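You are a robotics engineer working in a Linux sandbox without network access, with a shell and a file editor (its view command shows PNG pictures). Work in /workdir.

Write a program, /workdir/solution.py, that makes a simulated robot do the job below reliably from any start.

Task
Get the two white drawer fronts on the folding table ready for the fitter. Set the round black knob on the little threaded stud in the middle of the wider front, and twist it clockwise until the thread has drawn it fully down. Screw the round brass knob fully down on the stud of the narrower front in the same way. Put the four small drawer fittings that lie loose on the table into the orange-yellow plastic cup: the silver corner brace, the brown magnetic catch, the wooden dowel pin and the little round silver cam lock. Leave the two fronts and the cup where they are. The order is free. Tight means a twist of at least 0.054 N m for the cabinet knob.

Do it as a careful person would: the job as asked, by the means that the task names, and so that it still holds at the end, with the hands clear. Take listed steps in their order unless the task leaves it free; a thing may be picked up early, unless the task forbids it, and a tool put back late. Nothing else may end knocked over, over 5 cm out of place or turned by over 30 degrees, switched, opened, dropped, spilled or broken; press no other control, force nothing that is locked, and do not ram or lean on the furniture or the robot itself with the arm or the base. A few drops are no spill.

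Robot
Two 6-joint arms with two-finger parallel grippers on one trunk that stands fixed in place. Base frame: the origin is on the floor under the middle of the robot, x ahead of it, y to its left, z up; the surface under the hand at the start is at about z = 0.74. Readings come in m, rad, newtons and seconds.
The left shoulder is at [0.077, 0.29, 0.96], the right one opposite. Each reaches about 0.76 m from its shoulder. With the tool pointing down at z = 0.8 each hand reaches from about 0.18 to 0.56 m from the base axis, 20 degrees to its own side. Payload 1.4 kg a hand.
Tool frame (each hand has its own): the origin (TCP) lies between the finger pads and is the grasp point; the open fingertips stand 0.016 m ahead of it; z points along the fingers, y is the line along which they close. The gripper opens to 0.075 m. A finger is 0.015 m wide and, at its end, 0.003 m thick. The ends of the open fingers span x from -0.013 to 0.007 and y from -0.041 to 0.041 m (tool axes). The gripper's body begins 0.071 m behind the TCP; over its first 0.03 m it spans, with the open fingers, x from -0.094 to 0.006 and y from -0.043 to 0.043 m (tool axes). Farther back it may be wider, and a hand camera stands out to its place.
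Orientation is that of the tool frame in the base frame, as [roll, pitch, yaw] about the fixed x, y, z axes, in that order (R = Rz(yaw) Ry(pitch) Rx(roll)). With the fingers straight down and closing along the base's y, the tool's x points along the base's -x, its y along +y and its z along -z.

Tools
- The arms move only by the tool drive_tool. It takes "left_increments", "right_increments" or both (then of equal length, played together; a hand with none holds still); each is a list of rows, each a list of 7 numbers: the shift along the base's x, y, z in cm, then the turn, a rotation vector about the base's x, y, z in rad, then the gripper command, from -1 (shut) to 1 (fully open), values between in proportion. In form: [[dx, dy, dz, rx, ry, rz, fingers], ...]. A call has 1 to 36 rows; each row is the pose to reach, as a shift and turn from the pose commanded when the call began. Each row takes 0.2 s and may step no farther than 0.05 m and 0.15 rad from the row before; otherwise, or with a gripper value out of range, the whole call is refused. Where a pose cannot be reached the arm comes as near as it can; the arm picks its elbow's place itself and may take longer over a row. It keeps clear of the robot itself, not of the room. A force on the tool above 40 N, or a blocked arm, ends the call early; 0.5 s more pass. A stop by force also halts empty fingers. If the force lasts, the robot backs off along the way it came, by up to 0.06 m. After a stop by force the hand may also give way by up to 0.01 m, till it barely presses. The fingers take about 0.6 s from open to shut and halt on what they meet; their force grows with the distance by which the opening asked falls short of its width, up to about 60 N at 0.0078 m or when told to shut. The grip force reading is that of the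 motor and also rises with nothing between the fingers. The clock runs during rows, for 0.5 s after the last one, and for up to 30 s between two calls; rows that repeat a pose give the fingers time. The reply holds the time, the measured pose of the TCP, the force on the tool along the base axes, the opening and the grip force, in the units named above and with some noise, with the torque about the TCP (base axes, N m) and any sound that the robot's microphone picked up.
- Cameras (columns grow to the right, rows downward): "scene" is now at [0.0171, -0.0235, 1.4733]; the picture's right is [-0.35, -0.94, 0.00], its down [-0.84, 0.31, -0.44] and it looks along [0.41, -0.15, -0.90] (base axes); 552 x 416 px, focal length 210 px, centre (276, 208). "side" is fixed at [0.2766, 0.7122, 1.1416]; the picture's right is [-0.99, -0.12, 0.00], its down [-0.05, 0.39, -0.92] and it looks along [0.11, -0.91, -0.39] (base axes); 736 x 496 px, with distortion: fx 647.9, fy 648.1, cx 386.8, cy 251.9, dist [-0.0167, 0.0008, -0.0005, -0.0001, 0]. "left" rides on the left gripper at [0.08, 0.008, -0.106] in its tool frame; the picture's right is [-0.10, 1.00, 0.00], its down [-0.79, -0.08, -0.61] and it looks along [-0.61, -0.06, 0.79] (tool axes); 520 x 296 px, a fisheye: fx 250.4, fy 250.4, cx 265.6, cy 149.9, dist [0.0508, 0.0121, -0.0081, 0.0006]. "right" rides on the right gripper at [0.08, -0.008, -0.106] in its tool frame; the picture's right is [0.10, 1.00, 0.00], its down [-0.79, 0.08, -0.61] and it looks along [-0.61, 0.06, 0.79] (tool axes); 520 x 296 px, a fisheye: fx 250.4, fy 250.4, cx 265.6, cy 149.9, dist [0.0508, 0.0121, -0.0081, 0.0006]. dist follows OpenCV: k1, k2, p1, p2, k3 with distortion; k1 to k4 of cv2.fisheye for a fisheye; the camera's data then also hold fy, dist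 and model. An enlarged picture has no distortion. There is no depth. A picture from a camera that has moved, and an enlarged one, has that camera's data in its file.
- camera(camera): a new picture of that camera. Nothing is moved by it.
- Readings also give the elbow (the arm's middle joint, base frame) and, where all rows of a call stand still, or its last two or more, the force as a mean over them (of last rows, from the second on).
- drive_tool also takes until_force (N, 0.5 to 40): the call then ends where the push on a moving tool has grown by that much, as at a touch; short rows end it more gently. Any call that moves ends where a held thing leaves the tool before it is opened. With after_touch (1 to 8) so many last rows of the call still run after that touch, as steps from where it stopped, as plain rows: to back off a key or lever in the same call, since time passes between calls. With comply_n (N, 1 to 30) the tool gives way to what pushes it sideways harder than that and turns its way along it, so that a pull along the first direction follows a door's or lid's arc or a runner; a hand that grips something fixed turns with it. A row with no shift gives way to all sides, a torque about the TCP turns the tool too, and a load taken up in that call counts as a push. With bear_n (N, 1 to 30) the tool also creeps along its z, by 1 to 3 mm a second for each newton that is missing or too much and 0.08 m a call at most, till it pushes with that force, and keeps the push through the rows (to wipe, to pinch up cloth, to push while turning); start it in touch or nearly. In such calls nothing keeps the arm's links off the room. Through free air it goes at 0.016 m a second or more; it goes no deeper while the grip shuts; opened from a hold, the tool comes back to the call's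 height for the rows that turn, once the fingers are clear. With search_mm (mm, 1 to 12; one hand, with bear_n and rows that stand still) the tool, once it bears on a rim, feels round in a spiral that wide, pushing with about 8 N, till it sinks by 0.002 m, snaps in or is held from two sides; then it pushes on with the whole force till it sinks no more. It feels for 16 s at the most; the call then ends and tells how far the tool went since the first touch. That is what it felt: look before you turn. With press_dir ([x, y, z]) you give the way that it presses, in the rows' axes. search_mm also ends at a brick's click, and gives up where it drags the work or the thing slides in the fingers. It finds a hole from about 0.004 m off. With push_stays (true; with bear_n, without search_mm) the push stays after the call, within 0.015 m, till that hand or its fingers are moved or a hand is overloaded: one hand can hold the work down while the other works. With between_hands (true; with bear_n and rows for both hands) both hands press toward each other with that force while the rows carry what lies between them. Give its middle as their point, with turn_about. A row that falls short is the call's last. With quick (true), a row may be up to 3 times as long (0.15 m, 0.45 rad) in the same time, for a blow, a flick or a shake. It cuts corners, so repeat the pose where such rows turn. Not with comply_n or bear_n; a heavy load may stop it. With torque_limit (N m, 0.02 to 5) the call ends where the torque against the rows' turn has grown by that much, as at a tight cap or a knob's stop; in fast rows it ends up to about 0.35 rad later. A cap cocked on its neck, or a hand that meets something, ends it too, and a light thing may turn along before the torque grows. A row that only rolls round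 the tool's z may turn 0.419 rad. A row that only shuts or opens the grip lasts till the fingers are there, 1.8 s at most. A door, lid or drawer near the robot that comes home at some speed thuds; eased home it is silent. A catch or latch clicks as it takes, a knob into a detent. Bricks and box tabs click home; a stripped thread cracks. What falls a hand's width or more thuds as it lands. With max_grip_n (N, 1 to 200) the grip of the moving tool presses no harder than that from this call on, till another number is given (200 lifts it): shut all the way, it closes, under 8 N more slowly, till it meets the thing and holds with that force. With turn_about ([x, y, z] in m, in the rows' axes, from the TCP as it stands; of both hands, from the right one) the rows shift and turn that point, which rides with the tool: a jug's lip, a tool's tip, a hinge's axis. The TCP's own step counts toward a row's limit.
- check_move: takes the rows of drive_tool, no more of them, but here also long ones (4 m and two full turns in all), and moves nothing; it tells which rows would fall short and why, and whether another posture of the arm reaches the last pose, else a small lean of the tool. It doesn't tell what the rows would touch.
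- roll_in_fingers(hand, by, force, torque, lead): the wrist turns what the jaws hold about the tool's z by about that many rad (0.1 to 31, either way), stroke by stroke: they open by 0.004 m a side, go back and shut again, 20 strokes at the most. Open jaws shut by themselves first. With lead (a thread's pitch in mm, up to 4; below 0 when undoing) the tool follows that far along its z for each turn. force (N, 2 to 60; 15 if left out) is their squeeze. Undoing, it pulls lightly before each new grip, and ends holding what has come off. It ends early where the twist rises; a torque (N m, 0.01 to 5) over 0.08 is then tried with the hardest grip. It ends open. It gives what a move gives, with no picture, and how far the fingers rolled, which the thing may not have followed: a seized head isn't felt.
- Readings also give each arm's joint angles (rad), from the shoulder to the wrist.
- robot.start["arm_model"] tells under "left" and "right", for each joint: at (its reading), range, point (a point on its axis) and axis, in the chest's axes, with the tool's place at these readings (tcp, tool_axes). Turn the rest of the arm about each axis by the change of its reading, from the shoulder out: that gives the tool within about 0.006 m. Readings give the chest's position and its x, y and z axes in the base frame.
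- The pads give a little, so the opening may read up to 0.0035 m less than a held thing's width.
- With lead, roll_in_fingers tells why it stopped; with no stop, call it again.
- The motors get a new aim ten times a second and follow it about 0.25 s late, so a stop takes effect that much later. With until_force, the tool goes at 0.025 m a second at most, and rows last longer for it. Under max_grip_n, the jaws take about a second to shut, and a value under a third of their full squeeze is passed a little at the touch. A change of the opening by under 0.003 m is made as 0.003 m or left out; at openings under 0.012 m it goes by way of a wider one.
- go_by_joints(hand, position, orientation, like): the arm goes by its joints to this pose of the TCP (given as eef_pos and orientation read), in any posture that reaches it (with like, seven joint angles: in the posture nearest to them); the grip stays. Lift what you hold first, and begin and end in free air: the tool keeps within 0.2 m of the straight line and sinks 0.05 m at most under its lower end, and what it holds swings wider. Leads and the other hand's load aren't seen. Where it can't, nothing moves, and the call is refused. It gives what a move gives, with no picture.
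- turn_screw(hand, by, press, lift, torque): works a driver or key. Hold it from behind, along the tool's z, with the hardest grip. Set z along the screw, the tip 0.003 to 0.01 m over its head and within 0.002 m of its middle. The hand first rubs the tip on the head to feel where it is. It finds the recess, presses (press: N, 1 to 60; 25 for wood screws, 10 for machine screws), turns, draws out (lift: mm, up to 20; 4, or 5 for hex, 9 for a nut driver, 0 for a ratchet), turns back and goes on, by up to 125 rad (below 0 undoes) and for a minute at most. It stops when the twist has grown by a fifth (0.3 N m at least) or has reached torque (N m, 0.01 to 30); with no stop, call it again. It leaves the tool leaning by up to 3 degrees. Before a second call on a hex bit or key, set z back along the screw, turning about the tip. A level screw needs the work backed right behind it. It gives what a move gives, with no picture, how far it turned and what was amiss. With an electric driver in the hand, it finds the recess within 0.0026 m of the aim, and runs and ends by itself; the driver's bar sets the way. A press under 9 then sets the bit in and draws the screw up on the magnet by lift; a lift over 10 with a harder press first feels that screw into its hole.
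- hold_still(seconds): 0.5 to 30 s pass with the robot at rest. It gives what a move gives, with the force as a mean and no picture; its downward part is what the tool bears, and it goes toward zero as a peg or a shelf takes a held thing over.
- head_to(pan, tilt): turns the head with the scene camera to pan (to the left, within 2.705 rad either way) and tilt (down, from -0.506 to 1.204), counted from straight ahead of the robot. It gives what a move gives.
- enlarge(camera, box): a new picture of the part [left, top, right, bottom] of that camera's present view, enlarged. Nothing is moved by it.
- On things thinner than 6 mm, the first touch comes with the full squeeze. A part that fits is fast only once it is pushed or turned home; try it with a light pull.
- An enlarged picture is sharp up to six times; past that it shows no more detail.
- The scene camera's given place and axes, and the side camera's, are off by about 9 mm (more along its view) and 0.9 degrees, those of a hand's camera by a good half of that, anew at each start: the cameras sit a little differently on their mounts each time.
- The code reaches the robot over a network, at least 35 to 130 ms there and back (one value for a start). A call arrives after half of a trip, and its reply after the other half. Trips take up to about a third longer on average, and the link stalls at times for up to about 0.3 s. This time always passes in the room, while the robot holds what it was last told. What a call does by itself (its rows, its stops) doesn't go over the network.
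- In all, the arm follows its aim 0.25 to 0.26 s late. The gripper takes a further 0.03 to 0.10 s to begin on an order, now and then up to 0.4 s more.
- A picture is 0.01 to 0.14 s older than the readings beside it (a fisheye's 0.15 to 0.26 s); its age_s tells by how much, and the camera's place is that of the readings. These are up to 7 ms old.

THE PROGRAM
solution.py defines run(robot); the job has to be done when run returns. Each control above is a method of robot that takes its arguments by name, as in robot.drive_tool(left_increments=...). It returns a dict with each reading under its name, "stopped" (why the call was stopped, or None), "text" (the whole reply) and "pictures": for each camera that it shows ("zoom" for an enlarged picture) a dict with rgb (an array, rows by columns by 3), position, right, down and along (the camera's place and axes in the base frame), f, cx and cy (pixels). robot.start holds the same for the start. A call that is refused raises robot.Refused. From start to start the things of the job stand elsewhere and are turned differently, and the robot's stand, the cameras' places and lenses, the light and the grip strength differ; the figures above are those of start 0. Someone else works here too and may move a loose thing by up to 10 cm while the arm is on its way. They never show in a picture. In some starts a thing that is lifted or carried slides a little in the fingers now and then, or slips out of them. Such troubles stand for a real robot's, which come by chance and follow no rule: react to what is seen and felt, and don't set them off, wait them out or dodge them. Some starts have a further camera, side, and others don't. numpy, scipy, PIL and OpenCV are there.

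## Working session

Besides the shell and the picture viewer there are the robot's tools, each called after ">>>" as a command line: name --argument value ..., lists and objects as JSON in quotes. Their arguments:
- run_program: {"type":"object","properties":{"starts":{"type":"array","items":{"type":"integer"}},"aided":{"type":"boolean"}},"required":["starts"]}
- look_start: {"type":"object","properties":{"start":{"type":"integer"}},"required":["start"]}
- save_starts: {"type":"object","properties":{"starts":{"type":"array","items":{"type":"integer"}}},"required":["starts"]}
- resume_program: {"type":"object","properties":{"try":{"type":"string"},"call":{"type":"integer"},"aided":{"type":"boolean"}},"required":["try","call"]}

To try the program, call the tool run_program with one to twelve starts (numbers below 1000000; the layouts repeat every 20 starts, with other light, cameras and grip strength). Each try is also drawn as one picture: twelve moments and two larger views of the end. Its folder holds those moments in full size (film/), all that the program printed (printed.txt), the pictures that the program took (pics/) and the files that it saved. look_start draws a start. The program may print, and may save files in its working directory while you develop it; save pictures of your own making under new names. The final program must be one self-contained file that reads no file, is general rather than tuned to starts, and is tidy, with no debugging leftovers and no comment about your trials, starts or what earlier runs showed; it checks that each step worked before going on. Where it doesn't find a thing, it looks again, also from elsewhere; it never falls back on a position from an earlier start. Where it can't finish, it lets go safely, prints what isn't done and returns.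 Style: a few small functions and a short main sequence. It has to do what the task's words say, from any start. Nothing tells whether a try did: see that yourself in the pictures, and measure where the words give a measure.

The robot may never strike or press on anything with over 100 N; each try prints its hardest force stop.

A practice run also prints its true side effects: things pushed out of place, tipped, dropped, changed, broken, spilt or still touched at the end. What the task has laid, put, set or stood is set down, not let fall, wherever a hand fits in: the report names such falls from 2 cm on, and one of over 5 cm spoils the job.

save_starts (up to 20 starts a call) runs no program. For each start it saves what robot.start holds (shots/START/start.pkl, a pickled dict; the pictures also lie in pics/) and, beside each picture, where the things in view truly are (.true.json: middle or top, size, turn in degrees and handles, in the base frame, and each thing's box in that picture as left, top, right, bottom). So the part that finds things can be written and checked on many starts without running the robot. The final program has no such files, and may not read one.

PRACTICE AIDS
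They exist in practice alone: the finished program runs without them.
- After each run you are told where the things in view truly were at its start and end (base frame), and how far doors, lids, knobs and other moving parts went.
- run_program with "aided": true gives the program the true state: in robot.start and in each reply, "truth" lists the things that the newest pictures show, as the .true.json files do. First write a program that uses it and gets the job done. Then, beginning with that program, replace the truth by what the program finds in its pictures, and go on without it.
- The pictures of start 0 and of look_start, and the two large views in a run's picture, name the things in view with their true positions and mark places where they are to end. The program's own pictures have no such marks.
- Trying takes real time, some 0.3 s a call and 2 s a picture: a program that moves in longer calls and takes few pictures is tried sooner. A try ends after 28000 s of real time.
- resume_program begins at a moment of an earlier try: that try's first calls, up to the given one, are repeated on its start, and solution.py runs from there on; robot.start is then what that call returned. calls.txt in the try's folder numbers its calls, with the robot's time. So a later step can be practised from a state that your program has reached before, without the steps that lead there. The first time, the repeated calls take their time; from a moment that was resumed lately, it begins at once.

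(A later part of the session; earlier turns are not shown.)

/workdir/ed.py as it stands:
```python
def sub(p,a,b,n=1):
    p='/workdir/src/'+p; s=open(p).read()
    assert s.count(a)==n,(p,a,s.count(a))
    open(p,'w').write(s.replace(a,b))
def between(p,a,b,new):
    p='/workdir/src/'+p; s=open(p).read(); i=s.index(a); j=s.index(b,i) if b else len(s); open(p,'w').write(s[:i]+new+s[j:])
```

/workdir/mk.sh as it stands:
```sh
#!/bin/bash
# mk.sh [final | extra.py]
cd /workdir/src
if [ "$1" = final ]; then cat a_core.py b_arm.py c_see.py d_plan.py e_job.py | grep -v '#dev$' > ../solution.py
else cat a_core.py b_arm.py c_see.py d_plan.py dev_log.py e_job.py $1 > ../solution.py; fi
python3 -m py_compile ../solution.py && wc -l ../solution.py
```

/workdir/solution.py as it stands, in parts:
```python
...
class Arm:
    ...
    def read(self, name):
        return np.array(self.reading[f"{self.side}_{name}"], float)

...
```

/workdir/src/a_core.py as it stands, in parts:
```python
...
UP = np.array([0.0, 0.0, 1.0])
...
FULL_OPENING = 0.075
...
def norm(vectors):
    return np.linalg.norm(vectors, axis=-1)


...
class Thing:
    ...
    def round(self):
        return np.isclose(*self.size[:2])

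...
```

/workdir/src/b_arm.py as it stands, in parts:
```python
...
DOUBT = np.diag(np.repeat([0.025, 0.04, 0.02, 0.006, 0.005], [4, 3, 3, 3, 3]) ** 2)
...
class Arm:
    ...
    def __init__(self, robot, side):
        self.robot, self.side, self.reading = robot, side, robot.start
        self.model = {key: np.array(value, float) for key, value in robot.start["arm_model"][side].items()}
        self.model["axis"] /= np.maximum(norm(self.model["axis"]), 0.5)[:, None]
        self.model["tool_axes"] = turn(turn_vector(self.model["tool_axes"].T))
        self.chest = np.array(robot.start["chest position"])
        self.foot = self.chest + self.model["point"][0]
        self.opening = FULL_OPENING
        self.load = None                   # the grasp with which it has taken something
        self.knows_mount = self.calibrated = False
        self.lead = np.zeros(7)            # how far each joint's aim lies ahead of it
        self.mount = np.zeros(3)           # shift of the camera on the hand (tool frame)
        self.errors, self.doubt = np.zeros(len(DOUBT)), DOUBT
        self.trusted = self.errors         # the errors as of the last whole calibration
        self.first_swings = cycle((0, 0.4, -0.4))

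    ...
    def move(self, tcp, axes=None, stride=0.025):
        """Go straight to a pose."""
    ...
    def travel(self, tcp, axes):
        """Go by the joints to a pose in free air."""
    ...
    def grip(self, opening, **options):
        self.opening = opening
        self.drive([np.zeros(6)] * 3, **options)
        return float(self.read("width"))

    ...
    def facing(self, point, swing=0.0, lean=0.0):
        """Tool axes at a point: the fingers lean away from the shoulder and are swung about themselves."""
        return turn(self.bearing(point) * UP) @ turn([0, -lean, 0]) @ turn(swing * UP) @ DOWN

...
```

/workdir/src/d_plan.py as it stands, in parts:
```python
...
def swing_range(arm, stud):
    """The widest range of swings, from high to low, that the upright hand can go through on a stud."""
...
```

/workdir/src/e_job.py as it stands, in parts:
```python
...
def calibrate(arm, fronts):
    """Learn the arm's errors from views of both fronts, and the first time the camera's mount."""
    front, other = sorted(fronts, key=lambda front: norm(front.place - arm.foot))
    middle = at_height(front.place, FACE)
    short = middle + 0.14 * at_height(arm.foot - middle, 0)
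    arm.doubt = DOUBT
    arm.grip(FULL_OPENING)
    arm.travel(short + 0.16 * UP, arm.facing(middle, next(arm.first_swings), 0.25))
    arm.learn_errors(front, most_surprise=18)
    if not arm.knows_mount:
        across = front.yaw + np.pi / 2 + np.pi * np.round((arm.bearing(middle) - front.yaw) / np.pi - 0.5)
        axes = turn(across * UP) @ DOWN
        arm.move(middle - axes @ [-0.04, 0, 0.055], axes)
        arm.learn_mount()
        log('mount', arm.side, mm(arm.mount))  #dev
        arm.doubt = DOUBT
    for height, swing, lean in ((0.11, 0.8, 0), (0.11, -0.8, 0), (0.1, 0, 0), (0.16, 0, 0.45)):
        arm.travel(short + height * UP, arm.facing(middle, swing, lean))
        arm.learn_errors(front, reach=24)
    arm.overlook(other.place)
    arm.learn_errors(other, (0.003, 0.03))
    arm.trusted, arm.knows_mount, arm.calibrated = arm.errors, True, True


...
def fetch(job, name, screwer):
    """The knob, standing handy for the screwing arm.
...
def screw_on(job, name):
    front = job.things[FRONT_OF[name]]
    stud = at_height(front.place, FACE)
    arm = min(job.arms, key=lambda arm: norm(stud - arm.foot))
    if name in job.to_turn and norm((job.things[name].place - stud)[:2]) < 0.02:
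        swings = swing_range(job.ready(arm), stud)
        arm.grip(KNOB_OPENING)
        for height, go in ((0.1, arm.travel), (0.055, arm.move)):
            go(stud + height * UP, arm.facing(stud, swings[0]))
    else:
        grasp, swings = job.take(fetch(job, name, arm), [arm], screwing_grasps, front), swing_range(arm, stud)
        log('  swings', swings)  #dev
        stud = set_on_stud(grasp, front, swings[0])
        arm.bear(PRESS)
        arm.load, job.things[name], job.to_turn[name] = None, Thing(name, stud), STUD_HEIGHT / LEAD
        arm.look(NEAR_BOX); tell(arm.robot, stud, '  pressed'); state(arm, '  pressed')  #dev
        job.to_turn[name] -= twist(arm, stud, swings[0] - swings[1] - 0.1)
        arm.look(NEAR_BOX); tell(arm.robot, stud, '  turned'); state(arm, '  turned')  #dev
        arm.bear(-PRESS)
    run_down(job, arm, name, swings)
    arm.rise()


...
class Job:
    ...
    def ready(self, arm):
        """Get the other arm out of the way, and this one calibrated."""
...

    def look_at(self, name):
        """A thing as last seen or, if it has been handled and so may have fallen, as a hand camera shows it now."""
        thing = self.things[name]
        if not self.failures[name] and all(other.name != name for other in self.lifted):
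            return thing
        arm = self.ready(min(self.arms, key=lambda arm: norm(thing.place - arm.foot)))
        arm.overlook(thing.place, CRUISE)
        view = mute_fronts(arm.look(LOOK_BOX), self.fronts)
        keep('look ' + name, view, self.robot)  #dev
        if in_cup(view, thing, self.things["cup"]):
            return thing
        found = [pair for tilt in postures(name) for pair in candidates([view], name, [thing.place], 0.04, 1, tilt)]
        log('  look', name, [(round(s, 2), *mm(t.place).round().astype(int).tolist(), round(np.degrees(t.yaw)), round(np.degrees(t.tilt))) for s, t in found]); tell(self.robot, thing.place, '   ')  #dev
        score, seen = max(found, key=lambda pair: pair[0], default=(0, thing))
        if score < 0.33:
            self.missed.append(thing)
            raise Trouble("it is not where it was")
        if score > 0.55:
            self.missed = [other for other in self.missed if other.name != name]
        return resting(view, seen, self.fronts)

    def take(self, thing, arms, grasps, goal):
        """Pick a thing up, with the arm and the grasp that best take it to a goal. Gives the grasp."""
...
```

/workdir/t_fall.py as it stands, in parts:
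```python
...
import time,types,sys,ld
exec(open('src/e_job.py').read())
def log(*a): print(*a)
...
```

```bash
cd /workdir && python3 - <<'E'
from ed import *
sub('b_arm.py','self.first_swings = cycle((0, 0.4, -0.4))','self.variations = cycle((0, 1, -1))')
sub('e_job.py','''    arm.doubt = DOUBT
    arm.grip(FULL_OPENING)
    arm.travel(short + 0.16 * UP, arm.facing(middle, next(arm.first_swings), 0.25))''','''    arm.doubt, variation = DOUBT, next(arm.variations)
    arm.grip(FULL_OPENING)
    arm.travel(short + 0.16 * UP, arm.facing(middle, 0.4 * variation, 0.25))''')
sub('e_job.py','arm.move(middle - axes @ [-0.04, 0, 0.055], axes)','arm.move(middle - axes @ [-0.04, 0.03 * variation, 0.055], axes)')
sub('e_job.py','''"""Learn the arm's errors from views of both fronts, and the first time the camera's mount."""''','''"""Learn the arm's errors from views of both fronts, and the first time the camera's mount.

    The first views differ from one time to the next, in case something has spoilt them."""''')
sub('e_job.py','''    arm = min(job.arms, key=lambda arm: norm(stud - arm.foot))
    if name in job.to_turn and norm((job.things[name].place - stud)[:2]) < 0.02:
        swings = swing_range(job.ready(arm), stud)
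''','''    arm = job.nearest_arm(stud)
    swings = swing_range(arm, stud)
    if name in job.to_turn and norm((job.things[name].place - stud)[:2]) < 0.02:
''')
sub('e_job.py','''        grasp, swings = job.take(fetch(job, name, arm), [arm], screwing_grasps, front), swing_range(arm, stud)
''','''        grasp = job.take(fetch(job, name, arm), [arm], screwing_grasps, front)
''')
sub('e_job.py','''        arm = self.ready(min(self.arms, key=lambda arm: norm(thing.place - arm.foot)))
''','''        arm = self.nearest_arm(thing.place)
''')
sub('e_job.py','''    def look_at(self, name):''','''    def nearest_arm(self, place):
        return self.ready(min(self.arms, key=lambda arm: norm(place - arm.foot)))

    def look_at(self, name):''')
E
grep -h "^mount" runs/0{17,19,21,25,26}_*/dev.txt | tr -d '[]' | awk '{print $3,$4,$5}' | python3 -c "
import sys,numpy as np
a=np.loadtxt(sys.stdin); print(len(a),a.mean(0).round(1),a.std(0).round(1),abs(a).max(0)); print(np.sort(np.linalg.norm(a,axis=1))[-8:])"; grep -h "TROUBLE" runs/0{17,19,21,25}_*/dev.txt | sed 's/ [0-9]*$//' | sort | uniq -c | sort -rn | cut -c1-150
```

```text
118 [-0.8 -0.   2.9] [4.2 3.2 4.9] [14.3  8.7 15.5]
[12.16223664 12.72556482 12.80546758 13.43502884 14.38262841 15.25975098
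 15.50580536 18.89814806]
     14 TROUBLE survey the cup is not in sight
      6 TROUBLE dowel the dowel is not where it was
      6 TROUBLE black knob the black knob is not where it was
      3 TROUBLE brass knob it is not in the fingers
      3 TROUBLE brace the fingertips do not get down beside it
      3 TROUBLE black knob the knob does not get tight
      2 TROUBLE cam lock the cam lock is not where it was
      2 TROUBLE brace the brace is not where it was
      2 TROUBLE brace it is not in the fingers
      1 TROUBLE survey the front's edges are not where they were
      1 TROUBLE dowel the front's edges are not where they were
      1 TROUBLE dowel the cup does not look as it should
      1 TROUBLE catch the catch is not where it was
      1 TROUBLE cam lock it is not in the fingers
      1 TROUBLE brass knob the thread has not taken
      1 TROUBLE brass knob stopped in row 6 (left hand): the held thing left the tool; the commanded pose is now the measured one
      1 TROUBLE brass knob stopped in row 23 (left hand): the held thing left the tool; the commanded pose is now the measured one
      1 TROUBLE brass knob stopped in row 13 (left hand): the held thing left the tool; the commanded pose is now the measured one
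      1 TROUBLE black knob row 1 steps farther than a row can; nothing moved
      1 TROUBLE black knob it is not in the fingers
```

```bash
cd /workdir && grep -v "learn \|surprise\|    fine\|^fronts\|settled" runs/025_start214/dev.txt | grep -B26 -A26 "TROUBLE" | cut -c1-200
```

```text
   spot brass knob 0.83 [-0.3  0.5] 0.0
   round brass knob [0.1 0.2 1.1] [0.1 0. ] 0.87
   spot brass knob 0.77 [1.  1.4] 0.0
   round brass knob [-0.  -0.2  0.2] [-0.2 -0.1] 0.81
  gripped # 358 t 609.6 tcp [321.  -23.3 769.3] z [-0.5  0.2] j6 0.054 F [-1.1  1.8  1.7] T [-0.04 -0.03  0.06] w 0.0305 22.7
  swings [ 1.8 -1.8]
  stud [449.7  35.8 759.1] # 368 [('small ', [0.45, 0.04, 0.749], 90.0, 0, 0.74), ('cabine', [0.449, 0.041, 0.807], 119.0, 1, 0.792)]
   spot stud 0.38 [-0.  -0.4] 0.0
   spot brass knob 0.53 [1.4 1.6] 0.0
   round brass knob [-1.5  0.7  1.4] [-0.9 -0.4] 1.0
  in hand [-0.7 -0.4 28.6] [0.4 0.9] tcp [448.9  36.  820.3]
   spot brass knob 0.49 [0.8 0.3] 0.0
   round brass knob [ 0.1 -0.  -0.5] [-0.5  1.1] 1.0
  in hand [-0.3 -0.8 30.5] [-1.1  0.5] tcp [449.4  34.2 800.5]
  over [ 0.1 -1.3 11. ] # 378 [('small ', [0.448, 0.044, 0.749], 90.0, 0, 0.74), ('cabine', [0.45, 0.039, 0.784], 119.0, 1, 0.769)]
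  down 1.0 -0.9 # 379 t 647.3 tcp [448.   35.5 794.8] z [-1.5  0.2] j6 1.749 F [-2.3  1.9  0. ] T [ 0.02  0.06 -0.03] w 0.0305 22.9
  down 4.0 -3.1 # 380 t 648.9 tcp [451.   33.4 792.6] z [-0.7 -0.1] j6 1.749 F [-1.   0.7  1.5] T [ 0.    0.06 -0.01] w 0.0305 23.2
  down 7.0 -5.2 # 381 t 650.5 tcp [451.7  34.6 790.5] z [-0.7 -0.4] j6 1.749 F [-1.2  0.3  1.1] T [0.04 0.   0.02] w 0.0305 22.2
  pressed # 385 [('small ', [0.448, 0.044, 0.749], 90.0, 0, 0.74), ('cabine', [0.451, 0.04, 0.774], 119.0, 1, 0.759)]
  pressed # 385 t 654.0 tcp [450.7  35.  789.2] z [-0.8 -0.3] j6 1.749 F [-1.  -1.   2.3] T [0.11 0.04 0.04] w 0.0305 22.8
  turned # 389 [('small ', [0.448, 0.044, 0.749], 90.0, 0, 0.74), ('cabine', [0.455, 0.029, 0.774], -82.0, 3, 0.758)]
  turned # 389 t 665.5 tcp [454.4  25.5 790. ] z [ 2.6 -1. ] j6 -1.548 F [ 4.1 -2.7  1.3] T [-0.03  0.03  0.02] w 0.0305 23.1
   spot brass knob 0.55 [  5.1 -12.6] 0.0
   round brass knob [ 1.8  2.8 -4.1] [-0.3  0.8] 0.92
  gap -0.9 foot [454.7  29.6 758.9] front [448.1  39.5 740.8] 90.4 # 396 [('small ', [0.448, 0.044, 0.749], 90.0, 0, 0.74), ('cabine', [0.454, 0.034, 0.774], -63.0, 0, 0.759)]
  to turn 9.06 -1.4
TROUBLE brass knob the thread has not taken 396
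  found cup [(0.71, 632, -110, 740, 0, '*'), (0.7, 632, -110, 740, 0)]
  found dowel [(0.32, 582, 221, 740, 102), (0.3, 633, -158, 740, 128), (0.29, 632, -158, 740, 129)]
  found cam lock [(0.41, 456, -257, 759, 42), (0.39, 482, -265, 759, 54), (0.3, 262, 29, 740, 90), (0.27, 217, 185, 740, 44)]
  found catch [(0.39, 576, 220, 740, 99), (0.39, 576, 220, 740, 99), (0.29, 674, -520, 740, 28), (0.24, 636, -68, 740, 38)]
  found brace [(0.33, 447, -249, 759, 144), (0.27, 229, 198, 740, 39), (0.27, 228, 198, 740, 220), (0.25, 235, -55, 740, 186)]
  found black knob [(0.83, 466, -263, 759, 0, '*'), (0.3, 241, 201, 740, 0), (0.29, 241, 202, 740, 0), (0.25, 228, -192, 740, 0)]
  found brass knob [(0.8, 458, 30, 759, 0, '*'), (0.79, 458, 30, 759, 0), (0.79, 458, 30, 759, 0), (0.79, 458, 30, 759, 0)]
== brass knob 406 1127 687.6
  look brass knob [(0.67, 460, 30, 759, 0, 0), (0.46, 470, 27, 759, 258, 68), (0.45, 461, 31, 759, 290, 102), (0.32, 475, 22, 759, 0, 180)]
    # 428 [('small ', [0.448, 0.044, 0.749], 90.0, 0, 0.74), ('cabine', [0.454, 0.034, 0.773], -63.0, 0, 0.759)]
  grasp left [460.   30.3 775. ] z [0. 0.] y [-40.5  40.5   0. ] 58.0 tilt 0.0
   spot brass knob 0.93 [-2.7  0.6] 0.0
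   spot brass knob 0.86 [-0.6 -1.2] 0.0
  down 1.0 2.1 # 438 t 772.2 tcp [457.3  29.  777.1] z [ 0.2 -0.2] j6 1.346 F [-2.7  2.9  2.4] T [ 0.07  0.02 -0.02] w 0.0595 0.1
  touch 2.1 lean 0.0 off [-1.6 -0.2  0. ]
  gripped # 440 t 776.2 tcp [457.2  28.8 777.1] z [ 0.1 -0.2] j6 1.351 F [-3.7  2.1  1.3] T [-0.03 -0.04  0.04] w 0.03 21.9
  landing [427.8 109.3 759.2] 0.0 z [0. 0.]
  down 1.0 1.2 # 447 t 790.5 tcp [428.3 108.1 776.4] z [ 0.1 -0.2] j6 0.051 F [ 0.8 -0.6  2.5] T [-0.01  0.06  0.03] w 0.03 21.5
  landed # 453 [('cabine', [0.428, 0.11, 0.773], -135.0, 0, 0.759)]
  look brass knob [(0.78, 430, 106, 759, 0, 0), (0.61, 440, 100, 759, 243, 68), (0.61, 428, 107, 759, 58, 102), (0.32, 443, 98, 759, 0, 180)]
    # 456 [('cabine', [0.428, 0.11, 0.773], -135.0, 0, 0.759)]
  grasp left [430.1 105.9 789. ] z [0. 0.] y [26.6 50.7  0. ] 60.0 tilt 0.0
   spot brass knob 0.94 [-0.2  0.8] 0.0
   spot brass knob 0.89 [0.1 1.2] 0.0
   round brass knob [-0.3  0.2  0.1] [-0.1  0.1] 0.98
   spot brass knob 0.85 [0.3 0.4] 0.0
```

```bash
cd /workdir && ./mk.sh final && python3 - <<'E'
import ast,re
s=open('/workdir/solution.py').read(); t=ast.parse(s)
fs=[(n.end_lineno-n.lineno+1,n.name) for n in ast.walk(t) if isinstance(n,ast.FunctionDef)]
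print(len(fs),sorted(fs)[::-1][:16])
for i,l in enumerate(s.split('\n'),1):
    if len(l)>120: print(i,len(l),l.strip()[:90])
names={n.name for n in ast.walk(t) if isinstance(n,(ast.FunctionDef,ast.ClassDef))}|{x.id for n in t.body if isinstance(n,ast.Assign) for tt in n.targets for x in ast.walk(tt) if isinstance(x,ast.Name)}
print('unused',[n for n in names if len(re.findall(r'\b'+n+r'\b',s))<2])
print(re.findall(r'.*\b(?:log|keep|tell|state|mm|dg|pickle|open)\(.*',s))
E
python3 -m pyflakes solution.py 2>&1 | head
```

```text
1383 ../solution.py
133 [(38, 'fit_round'), (26, 'run_down'), (26, 'head_views'), (24, 'put_in_cup'), (23, 'calibrate'), (22, 'fit_fronts'), (20, 'set_on_stud'), (20, 'run'), (20, 'match'), (19, 'fingertip_pixels'), (19, 'cheapest'), (18, 'screw_on'), (18, 'plan_release'), (18, 'pick_low'), (18, 'look_at'), (17, 'search')]
836 121 cost += crowding(room) + 100 * max(0.015 - min(thing.distance(sight).min() for thing in (S
852 122 return [(abs(swing) / 5, arm.bearing(part.place) + swing, width, np.zeros(3)) for swing in
877 123 Grasp(arm, knob, knob.place + KNOB_GRIP * UP, arm.facing(knob.place, swing), KNOB_WIDTH, K
1194 123 grasp = Grasp(arm, Thing(name, foot), foot + KNOB_GRIP * UP, arm.facing(foot, swings[0]), 
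1257 121 return sorted((name for name in names if self.failures[name] < TRIES), key=lambda name: se
unused []
['    return cv2.GaussianBlur(np.log(np.maximum(view.rgb, 0) + 10), (0, 0), blur)', '    usual = np.median(tints(np.log(view.rgb[::16, ::16] + 10))[view.free[::16, ::16] > 0], 0)']
python3.13: No module named pyflakes
```

```bash
cd /workdir && for s in 203 204 214 212; do echo "#### $s"; awk '/== black knob/{exit} {print}' runs/025_start$s/dev.txt | grep "^==\|grasp\|release\|in cup\|parts \|TROUBLE" | sed -E "s/.*(\('parts ', [^)]*\)).*/      \1/; s/ # [0-9]+ t [0-9.]+ tcp \[[^]]*\]//; s/ T \[.*//" | awk '/in cup/{l[++n]=$0; next} {if(n){for(i=(n>3?n-2:1);i<=n;i++)print l[i]; n=0} print}' | cut -c1-150; done
```

```text
#### 203
== dowel 8 146 7.9
  grasp left [527.5 116.4 757. ] z [14.8  0.4] y [-1.6 57.3  0. ] 35.5 tilt 0.0
  release lean 28.0 low 8.0 cup [563.5  -4.  741. ] [561.   -2.5 740. ] room 9.0
  in cup [1.9 0.7 7.2] z [ 22.9 -13.8] j6 0.01 F [-3.   1.4  1.4]
  in cup [1.5 0.7 3.4] z [ 22.9 -13.8] j6 0.012 F [-2.   1.4  2.7]
  in cup [ 2.6 -0.1  2.7] z [ 23.2 -14. ] j6 0.012 F [ 1.9 -0.5  2.6]
      ('parts ', [0.56, -0.01, 0.77], 0.0, 0, 0.74)
== cam lock 72 299 133.1
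  grasp left [528.3 187.3 756.8] z [ 9.7 -2.3] y [13.4 55.7  0. ] 41.0 tilt 0.0
  release lean 32.0 low 8.0 cup [563.9  -2.7 742.7] [561.   -2.5 740. ] room 10.5
  in cup [ 0.7 -0.1  9.7] z [ 26.1 -15.7] j6 0.012 F [-0.1 -1.2  0.9]
  in cup [1.  0.1 6.6] z [ 26.  -15.6] j6 0.012 F [-4.2  1.5  1.4]
  in cup [ 2.6 -0.8  6.2] z [ 26.4 -15.9] j6 0.012 F [-5.1  2.3  1.6]
      ('parts ', [0.56, -0.01, 0.77], 0.0, 0, 0.74)
== catch 109 397 192.1
  grasp right [ 540.  -124.9  757. ] z [14.8  0. ] y [ 0.  57.3  0. ] 42.0 tilt 0.0
  release lean 28.0 low 8.0 cup [563.   -2.7 740.8] [561.   -2.5 740. ] room 8.3
  in cup [ 1.7 -1.4  8.3] z [23.1 13.6] j6 0.354 F [-4.  -2.3  2.7]
  in cup [3.1 0.  8.4] z [23.4 13.8] j6 0.354 F [-2.4 -1.2  3.1]
  in cup [5.4 1.  8.3] z [23.8 14.1] j6 0.354 F [-2.3 -0.6  4. ]
      ('parts ', [0.56, -0.01, 0.77], 0.0, 0, 0.74)
== brace 168 527 286.1
  grasp right [ 527.9 -193.9  756.8] z [9.9 0. ] y [ 0.  57.3  0. ] 42.0 tilt 0.0
  release lean 32.0 low 8.0 cup [564.2  -2.4 741.7] [561.   -2.5 740. ] room 7.7
  in cup [1.2 0.5 8.7] z [26.1 15.6] j6 -0.213 F [-1.5 -0.9  0.9]
  in cup [2.6 1.2 8.1] z [26.3 15.7] j6 -0.211 F [-4.1 -1.8  3.1]
  in cup [3.2 2.1 7.8] z [26.5 15.9] j6 -0.211 F [-7.3 -3.7  2.6]
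      ('parts ', [0.573, 0.001, 0.77], 0.0, 0, 0.74)
#### 204
== dowel 8 134 6.0
  grasp right [578.7  13.1 756.1] z [36.8  0. ] y [ 0.  57.3  0. ] 35.5 tilt 0.0
TROUBLE dowel the dowel is not where it was 37
== dowel 47 251 86.5
  grasp left [629.3 -30.1 759.4] z [ 36.3 -19.6] y [ 16.5  53.7 -11.4] 35.5 tilt 0.0
  release lean 52.0 low 34.0 cup [ 615.7 -112.3  744.5] [ 612.5 -105.8  740. ] room 7.3
  in cup [1.2 0.6 4.8] z [ 36.4 -26.6] j6 -0.07 F [-0.3 -1.9  1.9]
  in cup [1.5 0.6 3.1] z [ 36.4 -26.7] j6 -0.07 F [-2.2  1.3  1.8]
  in cup [ 1.4  0.2 -1.5] z [ 36.4 -26.7] j6 -0.07 F [-0.6  0.2  0.1]
      ('parts ', [0.611, -0.115, 0.77], -1.0, 0, 0.74)
== cam lock 132 435 240.5
  grasp left [581.4  85.4 757. ] z [22.4 -9.2] y [21.8 53.   0. ] 41.0 tilt 0.0
  release lean 56.0 low 34.0 cup [ 615.7 -112.   744.4] [ 612.5 -105.8  740. ] room 8.2
  in cup [ 1.9 -0.3 10.9] z [ 38.  -28.5] j6 -0.066 F [-3.2  1.3  1.8]
  in cup [ 1.4 -0.4  7.6] z [ 38.  -28.5] j6 -0.066 F [-2.8  1.6  2.6]
  in cup [1.1 0.4 1.3] z [ 37.9 -28.5] j6 -0.066 F [-3.3  2.1  2.5]
      ('parts ', [0.611, -0.115, 0.77], -1.0, 0, 0.74)
== catch 167 506 292.9
  grasp right [ 590.  -226.6  757.1] z [19.6  0.4] y [-1.2 57.3  0. ] 42.0 tilt 0.0
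  release lean 28.0 low 12.0 cup [ 614.3 -111.3  745.3] [ 612.5 -105.8  740. ] room 8.9
  in cup [1.7 0.2 6.9] z [25.6  8.7] j6 0.073 F [-1.5  0.4  0.4]
  in cup [2.1 0.4 2.4] z [25.6  8.8] j6 0.073 F [-0.5 -0.2  1.7]
  in cup [ 1.9  0.3 -1.6] z [25.6  8.7] j6 0.073 F [-1.9 -0.8  1.3]
      ('parts ', [0.611, -0.115, 0.77], -1.0, 0, 0.74)
== brace 205 594 358.4
  grasp right [ 578.2 -297.8  757. ] z [14.8  0. ] y [ 0.  57.3  0. ] 42.0 tilt 0.0
  release lean 32.0 low 8.0 cup [ 615.2 -111.7  745.1] [ 612.5 -105.8  740. ] room 8.0
  in cup [2.7 0.4 8.8] z [29.   9.7] j6 0.07 F [ 0.6 -0.3  2.5]
  in cup [3.2 0.1 8.5] z [29.2  9.7] j6 0.07 F [-3.6 -0.5  2.8]
  in cup [5.4 1.  8. ] z [29.6  9.9] j6 0.07 F [-3.9 -1.2  3.9]
      ('parts ', [0.625, -0.111, 0.77], -1.0, 0, 0.74)
#### 214
== dowel 8 124 7.5
  grasp right [575.6   5.8 756.1] z [36.8  2.3] y [-3.6 57.2  0. ] 35.5 tilt 0.0
  release lean 28.0 low 8.0 cup [ 612.9 -116.3  744.6] [ 613.3 -112.8  740. ] room 10.5
  in cup [ 2.1 -1.  10.9] z [25.8  8.4] j6 0.014 F [-0.2  0.   1.8]
  in cup [ 1.4 -1.   4. ] z [25.5  8.3] j6 0.014 F [-0.9  0.3  1.1]
  in cup [ 2.6 -0.5  3.1] z [25.8  8.4] j6 0.014 F [-1.6  0.1  1.5]
      ('parts ', [0.61, -0.11, 0.77], 0.0, 0, 0.74)
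== cam lock 69 274 129.9
  grasp left [577.3  78.7 757. ] z [22.3 -9.5] y [22.5 52.7  0. ] 41.0 tilt 0.0
  release lean 56.0 low 34.0 cup [ 613.4 -115.6  743.9] [ 613.3 -112.8  740. ] room 6.8
  in cup [-0.2 -1.4 12.4] z [ 38.  -28.8] j6 0.061 F [ 0.2 -0.6  1.7]
  in cup [-1.4 -0.9  6.4] z [ 37.8 -28.7] j6 0.061 F [-3.9  1.3  1.3]
  in cup [-2.2 -0.2  0.6] z [ 37.7 -28.6] j6 0.061 F [ 0.  -0.4  0.5]
      ('parts ', [0.61, -0.11, 0.77], 0.0, 0, 0.74)
== catch 127 395 222.1
  grasp right [ 591.1 -236.3  757.1] z [19.6  0. ] y [ 0.  57.3  0. ] 42.0 tilt 0.0
  release lean 28.0 low 8.0 cup [ 613.6 -113.9  743.7] [ 613.3 -112.8  740. ] room 8.9
  in cup [ 2.5 -0.7 10.2] z [25.6  8.6] j6 0.3 F [0.8 0.7 1.2]
  in cup [ 2.7 -0.6  6.8] z [25.7  8.6] j6 0.3 F [-2.3 -0.3  1.7]
  in cup [3.9 0.1 6.7] z [26.   8.8] j6 0.3 F [-0.1  0.8  2.5]
      ('parts ', [0.611, -0.111, 0.77], 0.0, 0, 0.74)
== brace 169 501 297.0
  grasp right [ 578.4 -304.9  757. ] z [14.8  0.3] y [-1.2 57.3  0. ] 42.0 tilt 0.0
  release lean 32.0 low 8.0 cup [ 615.  -114.4  743.7] [ 613.3 -112.8  740. ] room 8.0
  in cup [ 2.  -0.9  9.7] z [29.   9.4] j6 0.01 F [1.6 1.4 1.3]
  in cup [ 3.2 -0.4  9.5] z [29.4  9.5] j6 0.01 F [1.6 0.9 2.5]
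  in cup [4.6 0.1 9.1] z [29.6  9.6] j6 0.01 F [-3.2 -0.5  3.1]
      ('parts ', [0.628, -0.108, 0.77], 2.0, 0, 0.74)
#### 212
== dowel 8 138 5.3
  grasp left [642.5 153.1 756.5] z [32.9  0. ] y [ 0.  57.3  0. ] 35.5 tilt 0.0
  release lean 52.0 low 23.0 cup [679.9  29.6 743.1] [677.5  33.6 740. ] room 7.2
  in cup [-0.5  0.6  5.3] z [ 41.  -18.1] j6 -0.038 F [-1.7  0.8  1.4]
  in cup [0.5 0.4 3.4] z [ 41.2 -18.1] j6 -0.038 F [-1.4 -0.6  2. ]
  in cup [ 0.3  0.3 -0.9] z [ 41.2 -18.1] j6 -0.038 F [-0.1  0.2  0.9]
      ('parts ', [0.66, 0.04, 0.77], 0.0, 0, 0.74)
== cam lock 71 276 124.7
  grasp left [642.7 223.9 756.9] z [28.4 -3.7] y [ 7.4 56.8  0. ] 41.0 tilt 0.0
  release lean 52.0 low 29.0 cup [680.1  29.9 743.2] [677.5  33.6 740. ] room 9.1
  in cup [0.4 1.4 7.7] z [ 41.3 -17.8] j6 -0.038 F [-1.4 -0.2  1.4]
  in cup [1.  0.8 4.3] z [ 41.4 -17.8] j6 -0.038 F [-2.5  0.8  1.4]
  in cup [ 0.5  1.  -0.2] z [ 41.3 -17.8] j6 -0.038 F [-3.2  0.   1.8]
      ('parts ', [0.66, 0.04, 0.77], 0.0, 0, 0.74)
== catch 111 355 183.1
  grasp right [651.5 -87.9 756.1] z [36.7  2.6] y [-4.  57.2  0. ] 42.0 tilt 0.0
  release lean 56.0 low 34.0 cup [681.5  34.7 742.5] [677.5  33.6 740. ] room 6.5
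  in cup [-0.9 -1.2  6.4] z [41.6 22.5] j6 0.073 F [-3.1 -1.   1.5]
  in cup [ 0.3 -0.5  5.3] z [41.8 22.6] j6 0.073 F [-2.4 -1.4  1.6]
  in cup [ 0.3 -0.7  1.3] z [41.8 22.6] j6 0.073 F [-0.8  0.   2. ]
      ('parts ', [0.66, 0.04, 0.77], 0.0, 0, 0.74)
== brace 170 476 275.0
  grasp right [ 640.2 -157.7  756.5] z [32.9  0.7] y [-1.2 57.3  0. ] 42.0 tilt 0.0
  release lean 56.0 low 29.0 cup [680.7  34.8 742.9] [677.5  33.6 740. ] room 2.8
  in cup [-0.3  0.1 11.3] z [41.9 22.4] j6 0.665 F [0.3 0.2 2.2]
  in cup [-0.4 -0.2  7.1] z [41.9 22.4] j6 0.665 F [-2.1 -0.8  2. ]
  in cup [0.8 0.4 6.5] z [42.1 22.6] j6 0.665 F [-4.4 -2.4  3.8]
      ('parts ', [0.66, 0.04, 0.77], 0.0, 0, 0.74)
```

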